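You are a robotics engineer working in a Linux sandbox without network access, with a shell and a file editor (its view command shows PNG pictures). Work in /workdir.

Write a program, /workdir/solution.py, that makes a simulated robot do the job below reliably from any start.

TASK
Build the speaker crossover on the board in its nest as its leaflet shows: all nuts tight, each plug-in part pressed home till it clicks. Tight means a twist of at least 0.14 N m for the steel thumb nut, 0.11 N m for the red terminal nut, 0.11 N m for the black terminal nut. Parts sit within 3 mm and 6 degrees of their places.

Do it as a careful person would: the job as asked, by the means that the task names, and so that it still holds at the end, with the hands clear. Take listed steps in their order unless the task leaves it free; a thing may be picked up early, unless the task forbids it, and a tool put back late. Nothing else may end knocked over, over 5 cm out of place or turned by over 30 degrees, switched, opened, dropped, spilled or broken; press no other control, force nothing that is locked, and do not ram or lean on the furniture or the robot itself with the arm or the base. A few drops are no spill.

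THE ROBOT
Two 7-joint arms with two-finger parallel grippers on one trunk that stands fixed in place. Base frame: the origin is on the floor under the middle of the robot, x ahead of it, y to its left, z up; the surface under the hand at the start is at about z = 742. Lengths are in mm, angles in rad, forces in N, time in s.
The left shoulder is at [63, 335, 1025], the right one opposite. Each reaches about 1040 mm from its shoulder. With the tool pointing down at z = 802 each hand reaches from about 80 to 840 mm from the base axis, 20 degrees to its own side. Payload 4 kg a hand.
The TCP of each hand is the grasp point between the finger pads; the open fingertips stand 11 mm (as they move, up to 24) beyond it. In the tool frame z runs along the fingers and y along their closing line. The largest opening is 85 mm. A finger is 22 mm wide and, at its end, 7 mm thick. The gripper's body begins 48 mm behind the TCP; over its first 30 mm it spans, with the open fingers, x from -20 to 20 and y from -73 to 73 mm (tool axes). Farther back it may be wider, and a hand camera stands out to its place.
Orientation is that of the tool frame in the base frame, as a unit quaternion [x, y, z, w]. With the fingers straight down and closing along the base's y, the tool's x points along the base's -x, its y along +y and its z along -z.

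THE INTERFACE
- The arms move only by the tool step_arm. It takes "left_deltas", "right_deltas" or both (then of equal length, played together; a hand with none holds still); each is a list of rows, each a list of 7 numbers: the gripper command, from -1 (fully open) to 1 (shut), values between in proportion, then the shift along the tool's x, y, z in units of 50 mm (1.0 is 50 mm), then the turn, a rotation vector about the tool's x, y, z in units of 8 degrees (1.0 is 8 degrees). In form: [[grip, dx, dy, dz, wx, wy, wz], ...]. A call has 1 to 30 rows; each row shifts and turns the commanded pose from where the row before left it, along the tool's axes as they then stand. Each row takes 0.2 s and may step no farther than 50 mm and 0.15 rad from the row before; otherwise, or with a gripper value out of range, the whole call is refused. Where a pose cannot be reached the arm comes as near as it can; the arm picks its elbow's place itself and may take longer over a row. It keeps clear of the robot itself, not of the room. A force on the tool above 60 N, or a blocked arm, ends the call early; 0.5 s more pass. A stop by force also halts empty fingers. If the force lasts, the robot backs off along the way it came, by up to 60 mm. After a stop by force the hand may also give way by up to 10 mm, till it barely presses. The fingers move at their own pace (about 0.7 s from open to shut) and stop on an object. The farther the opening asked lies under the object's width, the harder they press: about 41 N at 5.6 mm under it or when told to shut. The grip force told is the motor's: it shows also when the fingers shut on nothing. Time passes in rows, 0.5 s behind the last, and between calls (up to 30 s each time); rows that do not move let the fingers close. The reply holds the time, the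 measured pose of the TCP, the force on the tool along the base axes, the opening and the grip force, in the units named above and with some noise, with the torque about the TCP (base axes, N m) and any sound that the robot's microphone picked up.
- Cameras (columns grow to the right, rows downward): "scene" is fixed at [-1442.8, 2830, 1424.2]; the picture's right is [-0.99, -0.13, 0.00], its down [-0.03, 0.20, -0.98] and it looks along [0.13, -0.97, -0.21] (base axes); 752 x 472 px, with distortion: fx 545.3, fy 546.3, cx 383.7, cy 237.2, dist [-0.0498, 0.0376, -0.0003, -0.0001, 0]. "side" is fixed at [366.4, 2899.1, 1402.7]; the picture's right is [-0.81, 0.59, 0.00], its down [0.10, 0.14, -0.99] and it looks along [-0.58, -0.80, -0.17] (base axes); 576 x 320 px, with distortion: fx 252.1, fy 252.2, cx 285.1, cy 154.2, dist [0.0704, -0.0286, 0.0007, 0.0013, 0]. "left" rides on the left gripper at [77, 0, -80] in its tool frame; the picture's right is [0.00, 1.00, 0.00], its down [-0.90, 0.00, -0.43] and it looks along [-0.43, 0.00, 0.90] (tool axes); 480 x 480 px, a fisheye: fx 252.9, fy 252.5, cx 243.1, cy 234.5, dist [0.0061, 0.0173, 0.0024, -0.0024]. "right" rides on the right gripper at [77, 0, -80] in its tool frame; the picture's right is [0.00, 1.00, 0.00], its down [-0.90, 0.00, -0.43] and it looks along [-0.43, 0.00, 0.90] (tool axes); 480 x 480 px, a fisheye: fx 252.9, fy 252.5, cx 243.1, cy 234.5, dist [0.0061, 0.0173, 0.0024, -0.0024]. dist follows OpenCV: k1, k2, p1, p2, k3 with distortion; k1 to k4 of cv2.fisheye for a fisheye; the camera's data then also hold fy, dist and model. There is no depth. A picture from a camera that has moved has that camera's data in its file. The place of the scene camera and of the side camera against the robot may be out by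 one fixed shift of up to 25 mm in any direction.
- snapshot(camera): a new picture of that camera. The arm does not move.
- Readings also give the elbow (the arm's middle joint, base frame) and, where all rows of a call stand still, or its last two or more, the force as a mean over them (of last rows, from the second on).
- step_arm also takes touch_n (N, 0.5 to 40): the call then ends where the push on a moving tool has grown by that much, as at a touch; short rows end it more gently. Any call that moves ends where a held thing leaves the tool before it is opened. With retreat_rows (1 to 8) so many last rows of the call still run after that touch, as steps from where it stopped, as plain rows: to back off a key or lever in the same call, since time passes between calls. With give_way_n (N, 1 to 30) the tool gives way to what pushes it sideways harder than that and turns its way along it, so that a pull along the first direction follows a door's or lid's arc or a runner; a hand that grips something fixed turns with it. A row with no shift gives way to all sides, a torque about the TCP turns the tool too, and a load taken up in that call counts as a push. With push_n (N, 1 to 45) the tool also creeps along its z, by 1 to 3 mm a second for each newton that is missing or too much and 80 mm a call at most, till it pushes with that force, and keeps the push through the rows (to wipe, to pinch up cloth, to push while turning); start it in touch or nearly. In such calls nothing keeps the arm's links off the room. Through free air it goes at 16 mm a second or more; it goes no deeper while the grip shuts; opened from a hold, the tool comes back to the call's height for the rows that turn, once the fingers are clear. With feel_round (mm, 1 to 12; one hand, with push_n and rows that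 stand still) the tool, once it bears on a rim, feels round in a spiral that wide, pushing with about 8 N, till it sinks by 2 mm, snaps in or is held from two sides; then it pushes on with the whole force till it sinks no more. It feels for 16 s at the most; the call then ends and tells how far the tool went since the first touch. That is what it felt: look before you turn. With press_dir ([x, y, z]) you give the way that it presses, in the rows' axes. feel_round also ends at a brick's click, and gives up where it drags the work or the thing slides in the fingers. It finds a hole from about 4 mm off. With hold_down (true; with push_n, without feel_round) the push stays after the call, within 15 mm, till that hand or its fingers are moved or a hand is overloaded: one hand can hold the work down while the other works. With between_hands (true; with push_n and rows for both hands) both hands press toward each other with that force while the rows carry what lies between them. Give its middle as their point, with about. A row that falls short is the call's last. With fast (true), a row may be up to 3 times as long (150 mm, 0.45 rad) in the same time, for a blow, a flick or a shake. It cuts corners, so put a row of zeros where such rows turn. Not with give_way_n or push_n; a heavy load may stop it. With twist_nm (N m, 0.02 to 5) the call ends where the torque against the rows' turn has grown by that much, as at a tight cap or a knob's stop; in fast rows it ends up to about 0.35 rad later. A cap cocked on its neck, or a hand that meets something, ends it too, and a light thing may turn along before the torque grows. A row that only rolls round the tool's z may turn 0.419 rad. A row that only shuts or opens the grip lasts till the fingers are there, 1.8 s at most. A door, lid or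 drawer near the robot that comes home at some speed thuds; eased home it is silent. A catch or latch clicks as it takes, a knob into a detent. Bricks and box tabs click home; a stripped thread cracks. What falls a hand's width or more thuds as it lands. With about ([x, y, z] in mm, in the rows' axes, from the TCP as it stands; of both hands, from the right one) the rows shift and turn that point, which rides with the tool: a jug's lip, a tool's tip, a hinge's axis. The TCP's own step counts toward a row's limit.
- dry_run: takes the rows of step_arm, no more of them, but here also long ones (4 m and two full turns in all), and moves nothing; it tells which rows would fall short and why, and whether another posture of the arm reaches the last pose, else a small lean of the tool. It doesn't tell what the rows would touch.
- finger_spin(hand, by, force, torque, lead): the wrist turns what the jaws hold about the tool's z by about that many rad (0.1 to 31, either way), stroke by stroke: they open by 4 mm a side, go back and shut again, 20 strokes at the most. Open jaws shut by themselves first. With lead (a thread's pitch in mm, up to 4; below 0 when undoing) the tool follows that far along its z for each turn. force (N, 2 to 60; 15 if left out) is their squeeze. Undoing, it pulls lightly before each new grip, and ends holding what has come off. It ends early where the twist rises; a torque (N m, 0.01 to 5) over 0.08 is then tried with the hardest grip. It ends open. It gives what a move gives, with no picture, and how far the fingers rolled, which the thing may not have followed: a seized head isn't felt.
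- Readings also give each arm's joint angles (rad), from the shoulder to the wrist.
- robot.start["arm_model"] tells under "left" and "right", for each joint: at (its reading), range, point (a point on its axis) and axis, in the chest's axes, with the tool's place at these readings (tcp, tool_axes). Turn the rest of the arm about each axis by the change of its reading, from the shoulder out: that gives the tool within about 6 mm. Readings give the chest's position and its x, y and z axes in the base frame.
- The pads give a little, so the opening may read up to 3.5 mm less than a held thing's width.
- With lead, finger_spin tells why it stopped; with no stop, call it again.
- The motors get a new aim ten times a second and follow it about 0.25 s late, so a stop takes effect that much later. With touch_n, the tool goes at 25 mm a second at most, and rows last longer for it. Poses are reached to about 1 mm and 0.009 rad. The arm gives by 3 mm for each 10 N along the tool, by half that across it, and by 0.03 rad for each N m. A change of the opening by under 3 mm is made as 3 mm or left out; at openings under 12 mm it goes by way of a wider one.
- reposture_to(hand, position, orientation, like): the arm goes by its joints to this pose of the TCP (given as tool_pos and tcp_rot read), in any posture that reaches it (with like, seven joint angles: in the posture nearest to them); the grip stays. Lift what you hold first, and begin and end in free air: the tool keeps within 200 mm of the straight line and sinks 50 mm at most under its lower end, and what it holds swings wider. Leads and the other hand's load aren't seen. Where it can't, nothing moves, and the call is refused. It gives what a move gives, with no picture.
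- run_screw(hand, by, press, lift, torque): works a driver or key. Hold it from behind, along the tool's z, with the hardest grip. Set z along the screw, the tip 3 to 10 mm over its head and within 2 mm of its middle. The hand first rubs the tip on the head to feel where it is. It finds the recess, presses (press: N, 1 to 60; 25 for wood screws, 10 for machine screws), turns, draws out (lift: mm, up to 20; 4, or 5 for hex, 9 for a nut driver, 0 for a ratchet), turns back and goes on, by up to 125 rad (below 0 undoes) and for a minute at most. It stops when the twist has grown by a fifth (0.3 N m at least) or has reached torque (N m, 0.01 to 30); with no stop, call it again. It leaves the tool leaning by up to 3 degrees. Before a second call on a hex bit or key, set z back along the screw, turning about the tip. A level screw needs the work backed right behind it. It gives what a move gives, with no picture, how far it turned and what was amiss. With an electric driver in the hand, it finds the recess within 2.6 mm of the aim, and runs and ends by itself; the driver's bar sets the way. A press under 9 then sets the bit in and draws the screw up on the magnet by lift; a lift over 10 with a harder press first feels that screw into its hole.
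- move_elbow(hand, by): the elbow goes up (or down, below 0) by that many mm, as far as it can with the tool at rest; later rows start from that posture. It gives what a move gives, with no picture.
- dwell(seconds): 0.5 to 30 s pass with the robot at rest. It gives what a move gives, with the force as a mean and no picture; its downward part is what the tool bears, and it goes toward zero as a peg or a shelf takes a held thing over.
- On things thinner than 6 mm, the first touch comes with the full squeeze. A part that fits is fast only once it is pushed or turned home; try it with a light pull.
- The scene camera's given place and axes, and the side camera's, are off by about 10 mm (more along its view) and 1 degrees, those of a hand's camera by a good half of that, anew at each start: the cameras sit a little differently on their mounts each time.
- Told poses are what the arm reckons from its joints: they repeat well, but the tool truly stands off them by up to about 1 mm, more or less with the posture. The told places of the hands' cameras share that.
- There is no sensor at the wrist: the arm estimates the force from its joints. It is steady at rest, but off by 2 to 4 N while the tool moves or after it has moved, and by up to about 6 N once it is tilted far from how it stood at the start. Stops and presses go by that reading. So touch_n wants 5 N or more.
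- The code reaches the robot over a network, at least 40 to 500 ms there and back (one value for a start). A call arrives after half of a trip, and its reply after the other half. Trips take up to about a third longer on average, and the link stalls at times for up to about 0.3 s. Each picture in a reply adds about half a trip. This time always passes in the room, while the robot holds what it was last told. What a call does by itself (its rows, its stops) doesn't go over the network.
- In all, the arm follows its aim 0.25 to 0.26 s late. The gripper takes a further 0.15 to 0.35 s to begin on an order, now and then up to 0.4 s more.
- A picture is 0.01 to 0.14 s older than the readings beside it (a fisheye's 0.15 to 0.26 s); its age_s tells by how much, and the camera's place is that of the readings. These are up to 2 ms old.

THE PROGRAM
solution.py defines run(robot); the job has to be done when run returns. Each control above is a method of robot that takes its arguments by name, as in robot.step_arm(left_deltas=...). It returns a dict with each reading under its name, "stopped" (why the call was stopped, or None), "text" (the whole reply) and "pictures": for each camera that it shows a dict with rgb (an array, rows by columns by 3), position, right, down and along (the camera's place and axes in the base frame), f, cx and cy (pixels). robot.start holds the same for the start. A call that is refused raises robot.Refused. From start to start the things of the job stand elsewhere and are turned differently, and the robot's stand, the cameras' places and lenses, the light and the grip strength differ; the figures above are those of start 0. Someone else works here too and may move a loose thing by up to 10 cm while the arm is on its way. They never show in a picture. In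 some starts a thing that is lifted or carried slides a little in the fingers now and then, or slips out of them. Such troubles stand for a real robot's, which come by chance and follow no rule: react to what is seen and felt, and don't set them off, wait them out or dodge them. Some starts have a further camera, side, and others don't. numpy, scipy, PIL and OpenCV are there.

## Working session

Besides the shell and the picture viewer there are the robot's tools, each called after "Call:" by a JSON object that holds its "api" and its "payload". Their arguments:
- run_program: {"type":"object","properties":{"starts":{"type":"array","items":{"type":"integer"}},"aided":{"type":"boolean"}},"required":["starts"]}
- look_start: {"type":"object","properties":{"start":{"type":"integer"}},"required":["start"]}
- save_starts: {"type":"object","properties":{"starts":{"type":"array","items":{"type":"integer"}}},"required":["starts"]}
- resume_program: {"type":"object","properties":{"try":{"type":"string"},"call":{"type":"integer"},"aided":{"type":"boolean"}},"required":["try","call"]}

Start 0 reads:
time: 0.0
left_tool_pos: [543.2, -12.1, 1060.3]
left_tcp_rot: [0.0, 1.0, 0.0, 0.0]
left_contact_force: [0.0, 0.0, 0.0]
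left_ft_torque: [0.0, 0.0, 0.0]
left_width: 85.1
left_grip_force: 0.0
left_joint angles: [0.562, 0.731, -0.145, 0.745, 0.098, 1.669, 2.482]
left_elbow: [299.9, 185.1, 1337.9]
right_tool_pos: [446.8, -605.4, 1058.3]
right_tcp_rot: [-0.001, 1.0, 0.0, 0.0]
right_contact_force: [0.0, 0.0, 0.0]
right_ft_torque: [0.0, 0.0, 0.0]
right_width: 85.1
right_grip_force: 0.1
right_joint angles: [-0.33, 0.412, 0.459, 1.326, -0.18, 1.442, -2.361]
right_elbow: [220.3, -391.3, 1408.8]
chest position: [0.1, -0.0, 1024.7]
chest axes: [[1.0, 0.0, 0.0], [0.0, 1.0, 0.0], [0.0, 0.0, 1.0]]
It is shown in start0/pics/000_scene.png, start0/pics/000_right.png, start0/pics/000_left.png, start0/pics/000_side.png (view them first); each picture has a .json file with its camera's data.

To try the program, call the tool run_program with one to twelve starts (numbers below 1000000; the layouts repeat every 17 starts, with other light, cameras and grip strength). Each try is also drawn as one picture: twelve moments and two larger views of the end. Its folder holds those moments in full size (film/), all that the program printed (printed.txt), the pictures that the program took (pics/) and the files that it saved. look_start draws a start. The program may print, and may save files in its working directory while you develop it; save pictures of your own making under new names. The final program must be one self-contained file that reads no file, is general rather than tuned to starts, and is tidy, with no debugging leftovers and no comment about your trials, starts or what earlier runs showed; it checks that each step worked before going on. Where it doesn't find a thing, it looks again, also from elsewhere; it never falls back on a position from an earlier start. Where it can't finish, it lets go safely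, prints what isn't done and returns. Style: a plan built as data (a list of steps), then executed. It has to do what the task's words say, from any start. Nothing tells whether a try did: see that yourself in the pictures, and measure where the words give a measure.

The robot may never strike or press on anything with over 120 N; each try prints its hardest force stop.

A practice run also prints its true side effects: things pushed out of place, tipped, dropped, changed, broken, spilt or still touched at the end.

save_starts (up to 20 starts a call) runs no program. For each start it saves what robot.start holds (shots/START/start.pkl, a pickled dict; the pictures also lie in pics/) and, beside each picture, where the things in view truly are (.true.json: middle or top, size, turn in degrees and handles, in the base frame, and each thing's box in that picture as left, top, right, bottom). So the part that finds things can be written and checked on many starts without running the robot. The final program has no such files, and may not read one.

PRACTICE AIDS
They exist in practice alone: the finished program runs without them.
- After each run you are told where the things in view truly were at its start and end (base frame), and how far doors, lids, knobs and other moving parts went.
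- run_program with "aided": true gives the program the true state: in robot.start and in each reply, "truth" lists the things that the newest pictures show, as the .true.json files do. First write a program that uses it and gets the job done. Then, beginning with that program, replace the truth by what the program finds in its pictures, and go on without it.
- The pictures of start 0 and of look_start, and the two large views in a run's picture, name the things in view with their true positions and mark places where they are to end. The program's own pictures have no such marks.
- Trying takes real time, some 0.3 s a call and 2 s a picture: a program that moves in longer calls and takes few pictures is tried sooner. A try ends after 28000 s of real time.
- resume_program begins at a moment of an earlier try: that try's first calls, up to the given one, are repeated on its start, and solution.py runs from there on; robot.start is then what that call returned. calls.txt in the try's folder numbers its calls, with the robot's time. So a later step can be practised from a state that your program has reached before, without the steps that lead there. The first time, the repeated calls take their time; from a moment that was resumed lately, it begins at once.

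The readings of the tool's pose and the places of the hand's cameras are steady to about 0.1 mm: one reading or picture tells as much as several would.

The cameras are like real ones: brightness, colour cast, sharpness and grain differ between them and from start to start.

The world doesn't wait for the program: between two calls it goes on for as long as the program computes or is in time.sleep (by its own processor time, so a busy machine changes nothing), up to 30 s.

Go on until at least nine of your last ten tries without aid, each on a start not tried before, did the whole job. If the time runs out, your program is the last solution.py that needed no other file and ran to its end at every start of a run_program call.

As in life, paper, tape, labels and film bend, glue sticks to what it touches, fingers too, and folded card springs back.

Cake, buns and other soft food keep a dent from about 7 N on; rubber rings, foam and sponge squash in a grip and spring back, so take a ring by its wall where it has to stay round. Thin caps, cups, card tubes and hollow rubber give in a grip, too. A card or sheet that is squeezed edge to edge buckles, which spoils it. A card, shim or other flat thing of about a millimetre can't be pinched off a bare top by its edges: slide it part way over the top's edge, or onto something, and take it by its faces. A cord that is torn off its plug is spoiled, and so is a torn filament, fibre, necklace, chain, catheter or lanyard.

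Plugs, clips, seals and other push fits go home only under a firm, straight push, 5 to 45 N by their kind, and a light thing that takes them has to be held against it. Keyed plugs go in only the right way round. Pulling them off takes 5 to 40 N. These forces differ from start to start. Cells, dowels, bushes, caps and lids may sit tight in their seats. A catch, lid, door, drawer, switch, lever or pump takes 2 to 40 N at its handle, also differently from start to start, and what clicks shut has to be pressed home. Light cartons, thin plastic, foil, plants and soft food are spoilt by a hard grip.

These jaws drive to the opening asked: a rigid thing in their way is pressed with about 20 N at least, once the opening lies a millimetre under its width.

```bash
cd /workdir; ls -laR . | head -50; cat start0/pics/*.json; nproc; free -g; python3 -c "import sys,numpy,scipy,cv2,PIL;print(sys.version,numpy.__version__,scipy.__version__,cv2.__version__,PIL.__version__)"
```

```text
.:
total 16
drwxr-xr-x  4 agent agent 4096 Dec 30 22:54 .
drwxr-xr-x 22 root  root  4096 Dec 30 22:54 ..
drwxr-xr-x  2 agent agent 4096 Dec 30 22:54 pics
drwxr-xr-x  3 agent agent 4096 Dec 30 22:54 start0

./pics:
total 8
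drwxr-xr-x 2 agent agent 4096 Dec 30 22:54 .
drwxr-xr-x 4 agent agent 4096 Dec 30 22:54 ..

./start0:
total 12
drwxr-xr-x 3 agent agent 4096 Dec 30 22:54 .
drwxr-xr-x 4 agent agent 4096 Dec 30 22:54 ..
drwxr-xr-x 2 agent agent 4096 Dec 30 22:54 pics

./start0/pics:
total 1448
drwxr-xr-x 2 agent agent   4096 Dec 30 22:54 .
drwxr-xr-x 3 agent agent   4096 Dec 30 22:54 ..
-rw-r--r-- 1 agent agent    265 Jan  1  1970 000_left.json
-rw-r--r-- 1 agent agent 342532 Jan  1  1970 000_left.png
-rw-r--r-- 1 agent agent    270 Jan  1  1970 000_right.json
-rw-r--r-- 1 agent agent 310814 Jan  1  1970 000_right.png
-rw-r--r-- 1 agent agent    280 Jan  1  1970 000_scene.json
-rw-r--r-- 1 agent agent 525955 Jan  1  1970 000_scene.png
-rw-r--r-- 1 agent agent    275 Jan  1  1970 000_side.json
-rw-r--r-- 1 agent agent 273447 Jan  1  1970 000_side.png
{"position": [466.6, -11.6, 1139.5], "right": [0.0017, 1.0, 0.0009], "down": [0.9025, -0.002, 0.4305], "along": [0.4305, 0.0, -0.9025], "f": 252.9, "cx": 243.1, "cy": 234.5, "fy": 252.5, "dist": [0.0061, 0.0173, 0.0024, -0.0024], "model": "fisheye", "age_s": 0.233}{"position": [369.5, -605.7, 1138.1], "right": [0.0002, 1.0, 0.0005], "down": [0.9022, -0.0004, 0.4313], "along": [0.4313, 0.0003, -0.9022], "f": 252.9, "cx": 243.1, "cy": 234.5, "fy": 252.5, "dist": [0.0061, 0.0173, 0.0024, -0.0024], "model": "fisheye", "age_s": 0.164}{"position": [-1442.8, 2830.0, 1424.2], "right": [-0.9916, -0.1293, 0.0], "down": [-0.0266, 0.2037, -0.9787], "along": [0.1265, -0.9705, -0.2054], "f": 545.3, "cx": 383.7, "cy": 237.2, "fy": 546.3, "dist": [-0.0498, 0.0376, -0.0003, -0.0001, 0], "model": "radial", "age_s": 0.112}{"position": [366.4, 2899.1, 1402.7], "right": [-0.8094, 0.5873, 0.0], "down": [0.1004, 0.1383, -0.9853], "along": [-0.5786, -0.7975, -0.1709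], "f": 252.1, "cx": 285.1, "cy": 154.2, "fy": 252.2, "dist": [0.0704, -0.0286, 0.0007, 0.0013, 0], "model": "radial", "age_s": 0.108}2
               total        used        free      shared  buff/cache   available
Mem:               3           0           3           0           0           3
Swap:              0           0           0
3.13.15 (main, Aug  5 2026, 12:25:43) [GCC 15.3.0] 2.3.5 1.16.1 4.12.0 12.3.0
```

View /workdir/start0/pics/000_scene.png

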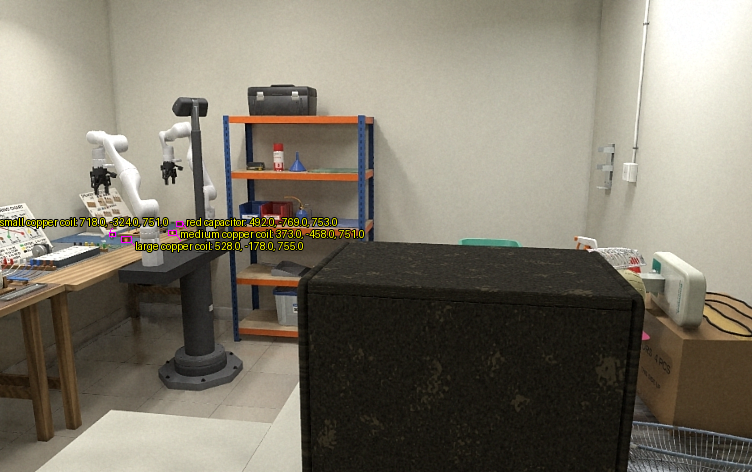

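View /workdir/start0/pics/000_right.png

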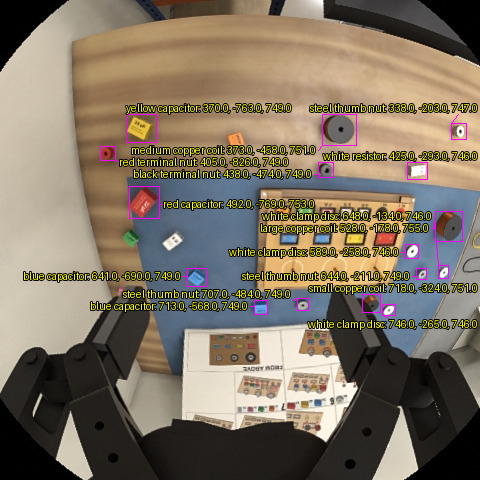

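View /workdir/start0/pics/000_left.png

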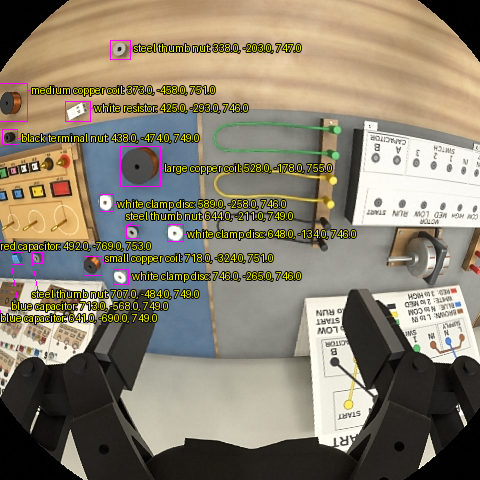

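View /workdir/start0/pics/000_side.png

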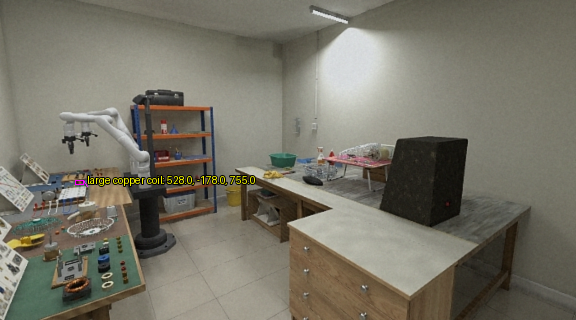

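Call:
{"api": "save_starts", "payload": {"starts": [0,1,2,3,4,5,6,7,8,9,10,11,12,13,14,15,16]}}

```text
shots/0: start.pkl, pics/000_scene.true.json, pics/000_right.true.json, pics/000_left.true.json, pics/000_side.true.json
shots/1: start.pkl, pics/000_scene.true.json, pics/000_right.true.json, pics/000_left.true.json, pics/000_side.true.json
shots/2: start.pkl, pics/000_scene.true.json, pics/000_right.true.json, pics/000_left.true.json, pics/000_side.true.json
shots/3: start.pkl, pics/000_scene.true.json, pics/000_right.true.json, pics/000_left.true.json, pics/000_side.true.json
shots/4: start.pkl, pics/000_scene.true.json, pics/000_right.true.json, pics/000_left.true.json, pics/000_side.true.json
shots/5: start.pkl, pics/000_scene.true.json, pics/000_right.true.json, pics/000_left.true.json, pics/000_side.true.json
shots/6: start.pkl, pics/000_scene.true.json, pics/000_right.true.json, pics/000_left.true.json, pics/000_side.true.json
shots/7: start.pkl, pics/000_scene.true.json, pics/000_right.true.json, pics/000_left.true.json, pics/000_side.true.json
shots/8: start.pkl, pics/000_scene.true.json, pics/000_right.true.json, pics/000_left.true.json, pics/000_side.true.json
shots/9: start.pkl, pics/000_scene.true.json, pics/000_right.true.json, pics/000_left.true.json, pics/000_side.true.json
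shots/10: start.pkl, pics/000_scene.true.json, pics/000_right.true.json, pics/000_left.true.json, pics/000_side.true.json
shots/11: start.pkl, pics/000_scene.true.json, pics/000_right.true.json, pics/000_left.true.json, pics/000_side.true.json
shots/12: start.pkl, pics/000_scene.true.json, pics/000_right.true.json, pics/000_left.true.json, pics/000_side.true.json
shots/13: start.pkl, pics/000_scene.true.json, pics/000_right.true.json, pics/000_left.true.json, pics/000_side.true.json
shots/14: start.pkl, pics/000_scene.true.json, pics/000_right.true.json, pics/000_left.true.json, pics/000_side.true.json
shots/15: start.pkl, pics/000_scene.true.json, pics/000_right.true.json, pics/000_left.true.json, pics/000_side.true.json
shots/16: start.pkl, pics/000_scene.true.json, pics/000_right.true.json, pics/000_left.true.json, pics/000_side.true.json
```

Call:
{"api": "look_start", "payload": {"start": 1}}

```text
time: 0.0
left_tool_pos: [455.2, -65.0, 1087.9]
left_tcp_rot: [0.0, 1.0, 0.0, 0.0]
left_contact_force: [0.0, 0.0, 0.0]
left_ft_torque: [0.0, 0.0, 0.0]
left_width: 85.1
left_grip_force: 0.1
left_joint angles: [0.853, 0.623, 0.169, 0.852, -0.098, 1.672, 2.414]
left_elbow: [226.4, 147.8, 1366.1]
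right_tool_pos: [448.4, -603.8, 1046.0]
right_tcp_rot: [-0.001, 1.0, 0.0, 0.0]
right_contact_force: [0.0, 0.0, 0.0]
right_ft_torque: [0.0, 0.0, 0.0]
right_width: 85.1
right_grip_force: 0.0
right_joint angles: [-0.319, 0.421, 0.468, 1.356, -0.188, 1.408, -2.358]
right_elbow: [224.1, -389.9, 1408.0]
chest position: [0.2, -0.0, 1024.7]
chest axes: [[1.0, 0.0, 0.0], [0.0, 1.0, 0.0], [0.0, 0.0, 1.0]]
head pan, tilt: [-0.62, 0.934]
pictures: runs/002_start1/pics/000_scene.png, runs/002_start1/pics/000_right.png, runs/002_start1/pics/000_left.png, runs/002_start1/pics/000_side.png
```

```bash
cd /workdir; ls -R shots/0 runs; for f in shots/0/pics/*.true.json; do echo $f; cat $f; echo; done; python3 -c "
import pickle
s=pickle.load(open('shots/0/start.pkl','rb'))
for k,v in s.items():
    if k=='pictures':
        for c,p in v.items(): print(c,{a:(b if a!='rgb' else b.shape) for a,b in p.items()})
    else: print(k,repr(v))
"
```

```text
runs:
002_start1

runs/002_start1:
pics

runs/002_start1/pics:
000_left.json
000_left.png
000_right.json
000_right.png
000_scene.json
000_scene.png
000_side.json
000_side.png

shots/0:
pics
start.pkl

shots/0/pics:
000_left.json
000_left.png
000_left.true.json
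000_right.json
000_right.png
000_right.true.json
000_scene.json
000_scene.png
000_scene.true.json
000_side.json
000_side.png
000_side.true.json
shots/0/pics/000_left.true.json
{"time_s": 0.0, "things": [{"name": "large copper coil", "centre": [528.0, -178.0, 755.0], "size": [56.0, 56.0, 26.0], "yaw": -149.0, "tilt": 0, "foot_top_z": [742.0, 768.0], "box": [120, 146, 160, 186]}, {"name": "white clamp disc", "centre": [746.0, -265.0, 746.0], "size": [27.0, 27.0, 8.0], "yaw": 53.0, "tilt": 0, "foot_top_z": [742.0, 750.0], "box": [113, 269, 128, 284]}, {"name": "medium copper coil", "centre": [373.0, -458.0, 751.0], "size": [44.0, 44.0, 22.0], "yaw": -56.0, "tilt": 0, "foot_top_z": [740.0, 762.0], "box": [-6, 83, 27, 121]}, {"name": "white clamp disc", "centre": [589.0, -258.0, 746.0], "size": [27.0, 27.0, 8.0], "yaw": -65.0, "tilt": 0, "foot_top_z": [742.0, 750.0], "box": [99, 194, 113, 211]}, {"name": "small copper coil", "centre": [718.0, -324.0, 751.0], "size": [34.0, 34.0, 18.0], "yaw": -131.0, "tilt": 0, "foot_top_z": [742.0, 760.0], "box": [83, 256, 101, 275]}, {"name": "white clamp disc", "centre": [648.0, -134.0, 746.0], "size": [27.0, 27.0, 8.0], "yaw": 146.0, "tilt": 0, "foot_top_z": [742.0, 750.0], "box": [167, 224, 183, 241]}, {"name": "red terminal nut", "centre": [405.0, -826.0, 749.0], "size": [20.0, 20.0, 18.0], "yaw": -164.0, "tilt": 0, "foot_top_z": [740.0, 758.0]}, {"name": "black terminal nut", "centre": [438.0, -474.0, 749.0], "size": [20.0, 20.0, 18.0], "yaw": 111.0, "tilt": 0, "foot_top_z": [740.0, 758.0], "box": [2, 129, 17, 144]}, {"name": "steel thumb nut", "centre": [707.0, -484.0, 749.0], "size": [22.0, 22.0, 14.0], "yaw": -105.0, "tilt": 0, "foot_top_z": [742.0, 756.0], "box": [32, 252, 42, 263]}, {"name": "steel thumb nut", "centre": [338.0, -203.0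, 747.0], "size": [22.0, 22.0, 14.0], "yaw": 85.0, "tilt": 0, "foot_top_z": [740.0, 754.0], "box": [110, 40, 130, 59]}, {"name": "steel thumb nut", "centre": [644.0, -211.0, 749.0], "size": [22.0, 22.0, 14.0], "yaw": -107.0, "tilt": 0, "foot_top_z": [742.0, 756.0], "box": [126, 225, 139, 238]}, {"name": "red capacitor", "centre": [492.0, -769.0, 753.0], "size": [40.0, 22.0, 30.0], "yaw": 136.0, "tilt": 90, "foot_top_z": [742.0, 764.0], "box": [-52, 167, -41, 190]}, {"name": "yellow capacitor", "centre": [370.0, -763.0, 749.0], "size": [32.0, 18.0, 26.0], "yaw": -121.0, "tilt": 90, "foot_top_z": [740.0, 758.0]}, {"name": "blue capacitor", "centre": [713.0, -568.0, 749.0], "size": [25.0, 14.0, 22.0], "yaw": 95.0, "tilt": 90, "foot_top_z": [742.0, 756.0], "box": [11, 252, 23, 264]}, {"name": "blue capacitor", "centre": [641.0, -690.0, 749.0], "size": [25.0, 14.0, 22.0], "yaw": -133.0, "tilt": 90, "foot_top_z": [742.0, 756.0], "box": [-23, 224, -14, 238]}, {"name": "white resistor", "centre": [425.0, -293.0, 746.0], "size": [18.0, 12.0, 34.0], "yaw": -168.0, "tilt": 90, "foot_top_z": [740.0, 752.0], "box": [65, 101, 90, 121]}]}
shots/0/pics/000_right.true.json
{"time_s": 0.0, "things": [{"name": "large copper coil", "centre": [528.0, -178.0, 755.0], "size": [56.0, 56.0, 26.0], "yaw": -149.0, "tilt": 0, "foot_top_z": [742.0, 768.0], "box": [435, 211, 462, 241]}, {"name": "white clamp disc", "centre": [746.0, -265.0, 746.0], "size": [27.0, 27.0, 8.0], "yaw": 53.0, "tilt": 0, "foot_top_z": [742.0, 750.0], "box": [382, 304, 395, 315]}, {"name": "medium copper coil", "centre": [373.0, -458.0, 751.0], "size": [44.0, 44.0, 22.0], "yaw": -56.0, "tilt": 0, "foot_top_z": [740.0, 762.0], "box": [322, 114, 356, 145]}, {"name": "white clamp disc", "centre": [589.0, -258.0, 746.0], "size":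 [27.0, 27.0, 8.0], "yaw": -65.0, "tilt": 0, "foot_top_z": [742.0, 750.0], "box": [405, 244, 418, 258]}, {"name": "small copper coil", "centre": [718.0, -324.0, 751.0], "size": [34.0, 34.0, 18.0], "yaw": -131.0, "tilt": 0, "foot_top_z": [742.0, 760.0], "box": [362, 294, 380, 312]}, {"name": "white clamp disc", "centre": [648.0, -134.0, 746.0], "size": [27.0, 27.0, 8.0], "yaw": 146.0, "tilt": 0, "foot_top_z": [742.0, 750.0], "box": [438, 265, 448, 278]}, {"name": "red terminal nut", "centre": [405.0, -826.0, 749.0], "size": [20.0, 20.0, 18.0], "yaw": -164.0, "tilt": 0, "foot_top_z": [740.0, 758.0], "box": [100, 146, 115, 160]}, {"name": "black terminal nut", "centre": [438.0, -474.0, 749.0], "size": [20.0, 20.0, 18.0], "yaw": 111.0, "tilt": 0, "foot_top_z": [740.0, 758.0], "box": [318, 162, 333, 177]}, {"name": "steel thumb nut", "centre": [707.0, -484.0, 749.0], "size": [22.0, 22.0, 14.0], "yaw": -105.0, "tilt": 0, "foot_top_z": [742.0, 756.0], "box": [297, 298, 308, 310]}, {"name": "steel thumb nut", "centre": [338.0, -203.0, 747.0], "size": [22.0, 22.0, 14.0], "yaw": 85.0, "tilt": 0, "foot_top_z": [740.0, 754.0], "box": [451, 123, 466, 139]}, {"name": "steel thumb nut", "centre": [644.0, -211.0, 749.0], "size": [22.0, 22.0, 14.0], "yaw": -107.0, "tilt": 0, "foot_top_z": [742.0, 756.0], "box": [416, 268, 426, 279]}, {"name": "red capacitor", "centre": [492.0, -769.0, 753.0], "size": [40.0, 22.0, 30.0], "yaw": 136.0, "tilt": 90, "foot_top_z": [742.0, 764.0], "box": [129, 186, 159, 218]}, {"name": "yellow capacitor", "centre": [370.0, -763.0, 749.0], "size": [32.0, 18.0, 26.0], "yaw": -121.0, "tilt": 90, "foot_top_z": [740.0, 758.0], "box": [126, 114, 156, 142]}, {"name": "blue capacitor", "centre": [713.0, -568.0, 749.0], "size": [25.0, 14.0, 22.0], "yaw": 95.0, "tilt":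 90, "foot_top_z": [742.0, 756.0], "box": [254, 300, 267, 314]}, {"name": "blue capacitor", "centre": [641.0, -690.0, 749.0], "size": [25.0, 14.0, 22.0], "yaw": -133.0, "tilt": 90, "foot_top_z": [742.0, 756.0], "box": [187, 268, 206, 286]}, {"name": "white resistor", "centre": [425.0, -293.0, 746.0], "size": [18.0, 12.0, 34.0], "yaw": -168.0, "tilt": 90, "foot_top_z": [740.0, 752.0], "box": [407, 162, 427, 179]}]}
shots/0/pics/000_scene.true.json
{"time_s": 0.0, "things": [{"name": "large copper coil", "centre": [528.0, -178.0, 755.0], "size": [56.0, 56.0, 26.0], "yaw": -149.0, "tilt": 0, "foot_top_z": [742.0, 768.0], "box": [121, 236, 131, 242]}, {"name": "white clamp disc", "centre": [746.0, -265.0, 746.0], "size": [27.0, 27.0, 8.0], "yaw": 53.0, "tilt": 0, "foot_top_z": [742.0, 750.0]}, {"name": "medium copper coil", "centre": [373.0, -458.0, 751.0], "size": [44.0, 44.0, 22.0], "yaw": -56.0, "tilt": 0, "foot_top_z": [740.0, 762.0], "box": [168, 230, 176, 235]}, {"name": "white clamp disc", "centre": [589.0, -258.0, 746.0], "size": [27.0, 27.0, 8.0], "yaw": -65.0, "tilt": 0, "foot_top_z": [742.0, 750.0]}, {"name": "small copper coil", "centre": [718.0, -324.0, 751.0], "size": [34.0, 34.0, 18.0], "yaw": -131.0, "tilt": 0, "foot_top_z": [742.0, 760.0], "box": [109, 232, 115, 236]}, {"name": "white clamp disc", "centre": [648.0, -134.0, 746.0], "size": [27.0, 27.0, 8.0], "yaw": 146.0, "tilt": 0, "foot_top_z": [742.0, 750.0]}, {"name": "red terminal nut", "centre": [405.0, -826.0, 749.0], "size": [20.0, 20.0, 18.0], "yaw": -164.0, "tilt": 0, "foot_top_z": [740.0, 758.0]}, {"name": "black terminal nut", "centre": [438.0, -474.0, 749.0], "size": [20.0, 20.0, 18.0], "yaw": 111.0, "tilt": 0, "foot_top_z": [740.0, 758.0]}, {"name": "steel thumb nut", "centre": [707.0, -484.0, 749.0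], "size": [22.0, 22.0, 14.0], "yaw": -105.0, "tilt": 0, "foot_top_z": [742.0, 756.0]}, {"name": "steel thumb nut", "centre": [338.0, -203.0, 747.0], "size": [22.0, 22.0, 14.0], "yaw": 85.0, "tilt": 0, "foot_top_z": [740.0, 754.0]}, {"name": "steel thumb nut", "centre": [644.0, -211.0, 749.0], "size": [22.0, 22.0, 14.0], "yaw": -107.0, "tilt": 0, "foot_top_z": [742.0, 756.0]}, {"name": "red capacitor", "centre": [492.0, -769.0, 753.0], "size": [40.0, 22.0, 30.0], "yaw": 136.0, "tilt": 90, "foot_top_z": [742.0, 764.0], "box": [176, 221, 182, 226]}, {"name": "yellow capacitor", "centre": [370.0, -763.0, 749.0], "size": [32.0, 18.0, 26.0], "yaw": -121.0, "tilt": 90, "foot_top_z": [740.0, 758.0]}, {"name": "blue capacitor", "centre": [713.0, -568.0, 749.0], "size": [25.0, 14.0, 22.0], "yaw": 95.0, "tilt": 90, "foot_top_z": [742.0, 756.0]}, {"name": "blue capacitor", "centre": [641.0, -690.0, 749.0], "size": [25.0, 14.0, 22.0], "yaw": -133.0, "tilt": 90, "foot_top_z": [742.0, 756.0]}, {"name": "white resistor", "centre": [425.0, -293.0, 746.0], "size": [18.0, 12.0, 34.0], "yaw": -168.0, "tilt": 90, "foot_top_z": [740.0, 752.0]}]}
shots/0/pics/000_side.true.json
{"time_s": 0.0, "things": [{"name": "large copper coil", "centre": [528.0, -178.0, 755.0], "size": [56.0, 56.0, 26.0], "yaw": -149.0, "tilt": 0, "foot_top_z": [742.0, 768.0], "box": [75, 180, 83, 184]}, {"name": "white clamp disc", "centre": [746.0, -265.0, 746.0], "size": [27.0, 27.0, 8.0], "yaw": 53.0, "tilt": 0, "foot_top_z": [742.0, 750.0]}, {"name": "medium copper coil", "centre": [373.0, -458.0, 751.0], "size": [44.0, 44.0, 22.0], "yaw": -56.0, "tilt": 0, "foot_top_z": [740.0, 762.0]}, {"name": "white clamp disc", "centre": [589.0, -258.0, 746.0], "size": [27.0, 27.0, 8.0], "yaw": -65.0, "tilt": 0, "foot_top_z":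 [742.0, 750.0]}, {"name": "small copper coil", "centre": [718.0, -324.0, 751.0], "size": [34.0, 34.0, 18.0], "yaw": -131.0, "tilt": 0, "foot_top_z": [742.0, 760.0]}, {"name": "white clamp disc", "centre": [648.0, -134.0, 746.0], "size": [27.0, 27.0, 8.0], "yaw": 146.0, "tilt": 0, "foot_top_z": [742.0, 750.0]}, {"name": "red terminal nut", "centre": [405.0, -826.0, 749.0], "size": [20.0, 20.0, 18.0], "yaw": -164.0, "tilt": 0, "foot_top_z": [740.0, 758.0]}, {"name": "black terminal nut", "centre": [438.0, -474.0, 749.0], "size": [20.0, 20.0, 18.0], "yaw": 111.0, "tilt": 0, "foot_top_z": [740.0, 758.0]}, {"name": "steel thumb nut", "centre": [707.0, -484.0, 749.0], "size": [22.0, 22.0, 14.0], "yaw": -105.0, "tilt": 0, "foot_top_z": [742.0, 756.0]}, {"name": "steel thumb nut", "centre": [338.0, -203.0, 747.0], "size": [22.0, 22.0, 14.0], "yaw": 85.0, "tilt": 0, "foot_top_z": [740.0, 754.0]}, {"name": "steel thumb nut", "centre": [644.0, -211.0, 749.0], "size": [22.0, 22.0, 14.0], "yaw": -107.0, "tilt": 0, "foot_top_z": [742.0, 756.0]}, {"name": "red capacitor", "centre": [492.0, -769.0, 753.0], "size": [40.0, 22.0, 30.0], "yaw": 136.0, "tilt": 90, "foot_top_z": [742.0, 764.0]}, {"name": "yellow capacitor", "centre": [370.0, -763.0, 749.0], "size": [32.0, 18.0, 26.0], "yaw": -121.0, "tilt": 90, "foot_top_z": [740.0, 758.0]}, {"name": "blue capacitor", "centre": [713.0, -568.0, 749.0], "size": [25.0, 14.0, 22.0], "yaw": 95.0, "tilt": 90, "foot_top_z": [742.0, 756.0]}, {"name": "blue capacitor", "centre": [641.0, -690.0, 749.0], "size": [25.0, 14.0, 22.0], "yaw": -133.0, "tilt": 90, "foot_top_z": [742.0, 756.0]}, {"name": "white resistor", "centre": [425.0, -293.0, 746.0], "size": [18.0, 12.0, 34.0], "yaw": -168.0, "tilt": 90, "foot_top_z": [740.0, 752.0]}]}
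stopped None
text 'time: 0.0\nleft_tool_pos: [543.2, -12.1, 1060.3]\nleft_tcp_rot: [0.0, 1.0, 0.0, 0.0]\nleft_contact_force: [0.0, 0.0, 0.0]\nleft_ft_torque: [0.0, 0.0, 0.0]\nleft_width: 85.1\nleft_grip_force: 0.0\nleft_joint angles: [0.562, 0.731, -0.145, 0.745, 0.098, 1.669, 2.482]\nleft_elbow: [299.9, 185.1, 1337.9]\nright_tool_pos: [446.8, -605.4, 1058.3]\nright_tcp_rot: [-0.001, 1.0, 0.0, 0.0]\nright_contact_force: [0.0, 0.0, 0.0]\nright_ft_torque: [0.0, 0.0, 0.0]\nright_width: 85.1\nright_grip_force: 0.1\nright_joint angles: [-0.33, 0.412, 0.459, 1.326, -0.18, 1.442, -2.361]\nright_elbow: [220.3, -391.3, 1408.8]\nchest position: [0.1, -0.0, 1024.7]\nchest axes: [[1.0, 0.0, 0.0], [0.0, 1.0, 0.0], [0.0, 0.0, 1.0]]'
time 0.0
left_tool_pos [543.2, -12.1, 1060.3]
left_tcp_rot [0.0, 1.0, 0.0, 0.0]
left_contact_force [0.0, 0.0, 0.0]
left_ft_torque [0.0, 0.0, 0.0]
left_width 85.1
left_grip_force 0.0
left_joint angles [0.562, 0.731, -0.145, 0.745, 0.098, 1.669, 2.482]
left_elbow [299.9, 185.1, 1337.9]
right_tool_pos [446.8, -605.4, 1058.3]
right_tcp_rot [-0.001, 1.0, 0.0, 0.0]
right_contact_force [0.0, 0.0, 0.0]
right_ft_torque [0.0, 0.0, 0.0]
right_width 85.1
right_grip_force 0.1
right_joint angles [-0.33, 0.412, 0.459, 1.326, -0.18, 1.442, -2.361]
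right_elbow [220.3, -391.3, 1408.8]
chest position [0.1, -0.0, 1024.7]
chest axes [[1.0, 0.0, 0.0], [0.0, 1.0, 0.0], [0.0, 0.0, 1.0]]
scene {'position': array([-1442.8,  2830. ,  1424.2]), 'right': array([-0.9916, -0.1293,  0.    ]), 'down': array([-0.0266,  0.2037, -0.9787]), 'along': array([ 0.1265, -0.9705, -0.2054]), 'f': 545.3, 'cx': 383.7, 'cy': 237.2, 'fy': 546.3, 'dist': array([-0.0498,  0.0376, -0.0003, -0.0001,  0.    ]), 'model': 'radial', 'age_s': 0.112, 'rgb': (472, 752, 3)}
right {'position': array([ 369.5, -605.7, 1138.1]), 'right': array([2.e-04, 1.e+00, 5.e-04]), 'down': array([ 9.022e-01, -4.000e-04,  4.313e-01]), 'along': array([ 4.313e-01,  3.000e-04, -9.022e-01]), 'f': 252.9, 'cx': 243.1, 'cy': 234.5, 'fy': 252.5, 'dist': array([ 0.0061,  0.0173,  0.0024, -0.0024]), 'model': 'fisheye', 'age_s': 0.164, 'rgb': (480, 480, 3)}
left {'position': array([ 466.6,  -11.6, 1139.5]), 'right': array([1.7e-03, 1.0e+00, 9.0e-04]), 'down': array([ 0.9025, -0.002 ,  0.4305]), 'along': array([ 0.4305,  0.    , -0.9025]), 'f': 252.9, 'cx': 243.1, 'cy': 234.5, 'fy': 252.5, 'dist': array([ 0.0061,  0.0173,  0.0024, -0.0024]), 'model': 'fisheye', 'age_s': 0.233, 'rgb': (480, 480, 3)}
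side {'position': array([ 366.4, 2899.1, 1402.7]), 'right': array([-0.8094,  0.5873,  0.    ]), 'down': array([ 0.1004,  0.1383, -0.9853]), 'along': array([-0.5786, -0.7975, -0.1709]), 'f': 252.1, 'cx': 285.1, 'cy': 154.2, 'fy': 252.2, 'dist': array([ 0.0704, -0.0286,  0.0007,  0.0013,  0.    ]), 'model': 'radial', 'age_s': 0.108, 'rgb': (320, 576, 3)}
arm_model {'left': {'at': [0.56182, 0.73217, -0.14486, 0.74508, 0.09704, 1.66923, 2.48133], 'range': [[-3.05433, 3.05433], [-2.19911, 2.19911], [-3.05433, 3.05433], [0.03491, 2.53073], [-3.05433, 3.05433], [-2.04204, 2.04204], [-3.05433, 3.05433]], 'point': [[60.0, 330.0, -128.4], [62.9, 334.5, 0.0], [185.3, 265.0, 156.5], [300.3, 185.1, 313.6], [460.2, 52.9, 334.6], [543.3, -11.9, 345.0], [543.2, -12.1, 177.6]], 'axis': [[0.0, 0.0, -1.0], [0.5328, 0.8463, 0.0], [0.5657, -0.3561, 0.7437], [0.6181, 0.7802, -0.0965], [0.7859, -0.6105, 0.0982], [0.6135, 0.7897, -0.0001], [-0.0001, 0.0, -1.0]], 'slides': [False, False, False, False, False, False, False], 'tcp': [543.2, -12.1, 35.5], 'tool_axes': [[-1.0, 0.0001, 0.0001], [0.0001, 1.0, 0.0], [-0.0001, 0.0, -1.0]]}, 'right': {'at': [-0.33057, 0.4126, 0.4585, 1.3268, -0.18029, 1.44234, -2.36178], 'range': [[-3.05433, 3.05433], [-2.19911, 2.19911], [-3.05433, 3.05433], [0.03491, 2.53073], [-3.05433, 3.05433], [-2.04204, 2.04204], [-3.05433, 3.05433]], 'point': [[60.0, -330.0, -128.4], [58.3, -335.1, 0.0], [136.0, -368.5, 192.7], [220.1, -391.3, 384.3], [371.6, -531.9, 356.6], [446.5, -605.5, 343.1], [446.8, -605.4, 175.6]], 'axis': [[0.0, 0.0, 1.0], [0.3246, 0.9459, 0.0], [-0.3793, 0.1301, -0.9161], [0.6745, 0.7166, -0.1774], [-0.7063, 0.6964, 0.1275], [0.7021, 0.712, 0.0004], [-0.0007, 0.0001, 1.0]], 'slides': [False, False, False, False, False, False, False], 'tcp': [446.9, -605.4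, 33.6], 'tool_axes': [[-1.0, -0.0014, -0.0007], [-0.0014, 1.0, -0.0001], [0.0007, -0.0001, -1.0]]}}
```

View /workdir/runs/002_start1/pics/000_right.png

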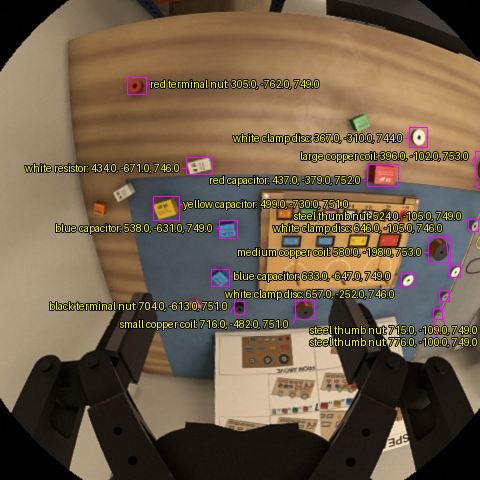

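```bash
cd /workdir; mkdir -p tmp; python3 -c "
import cv2,numpy as np
im=cv2.imread('shots/0/pics/000_right.png')
cv2.imwrite('tmp/a.png',cv2.resize(im[80:480,60:480],None,fx=3,fy=3,interpolation=cv2.INTER_CUBIC))
ims=[cv2.imread(f'shots/{i}/pics/000_right.png') for i in range(1,13)]
cv2.imwrite('tmp/b.png',np.vstack([np.hstack(ims[i*4:i*4+4]) for i in range(3)]))
"
```

```text
(no output)
```

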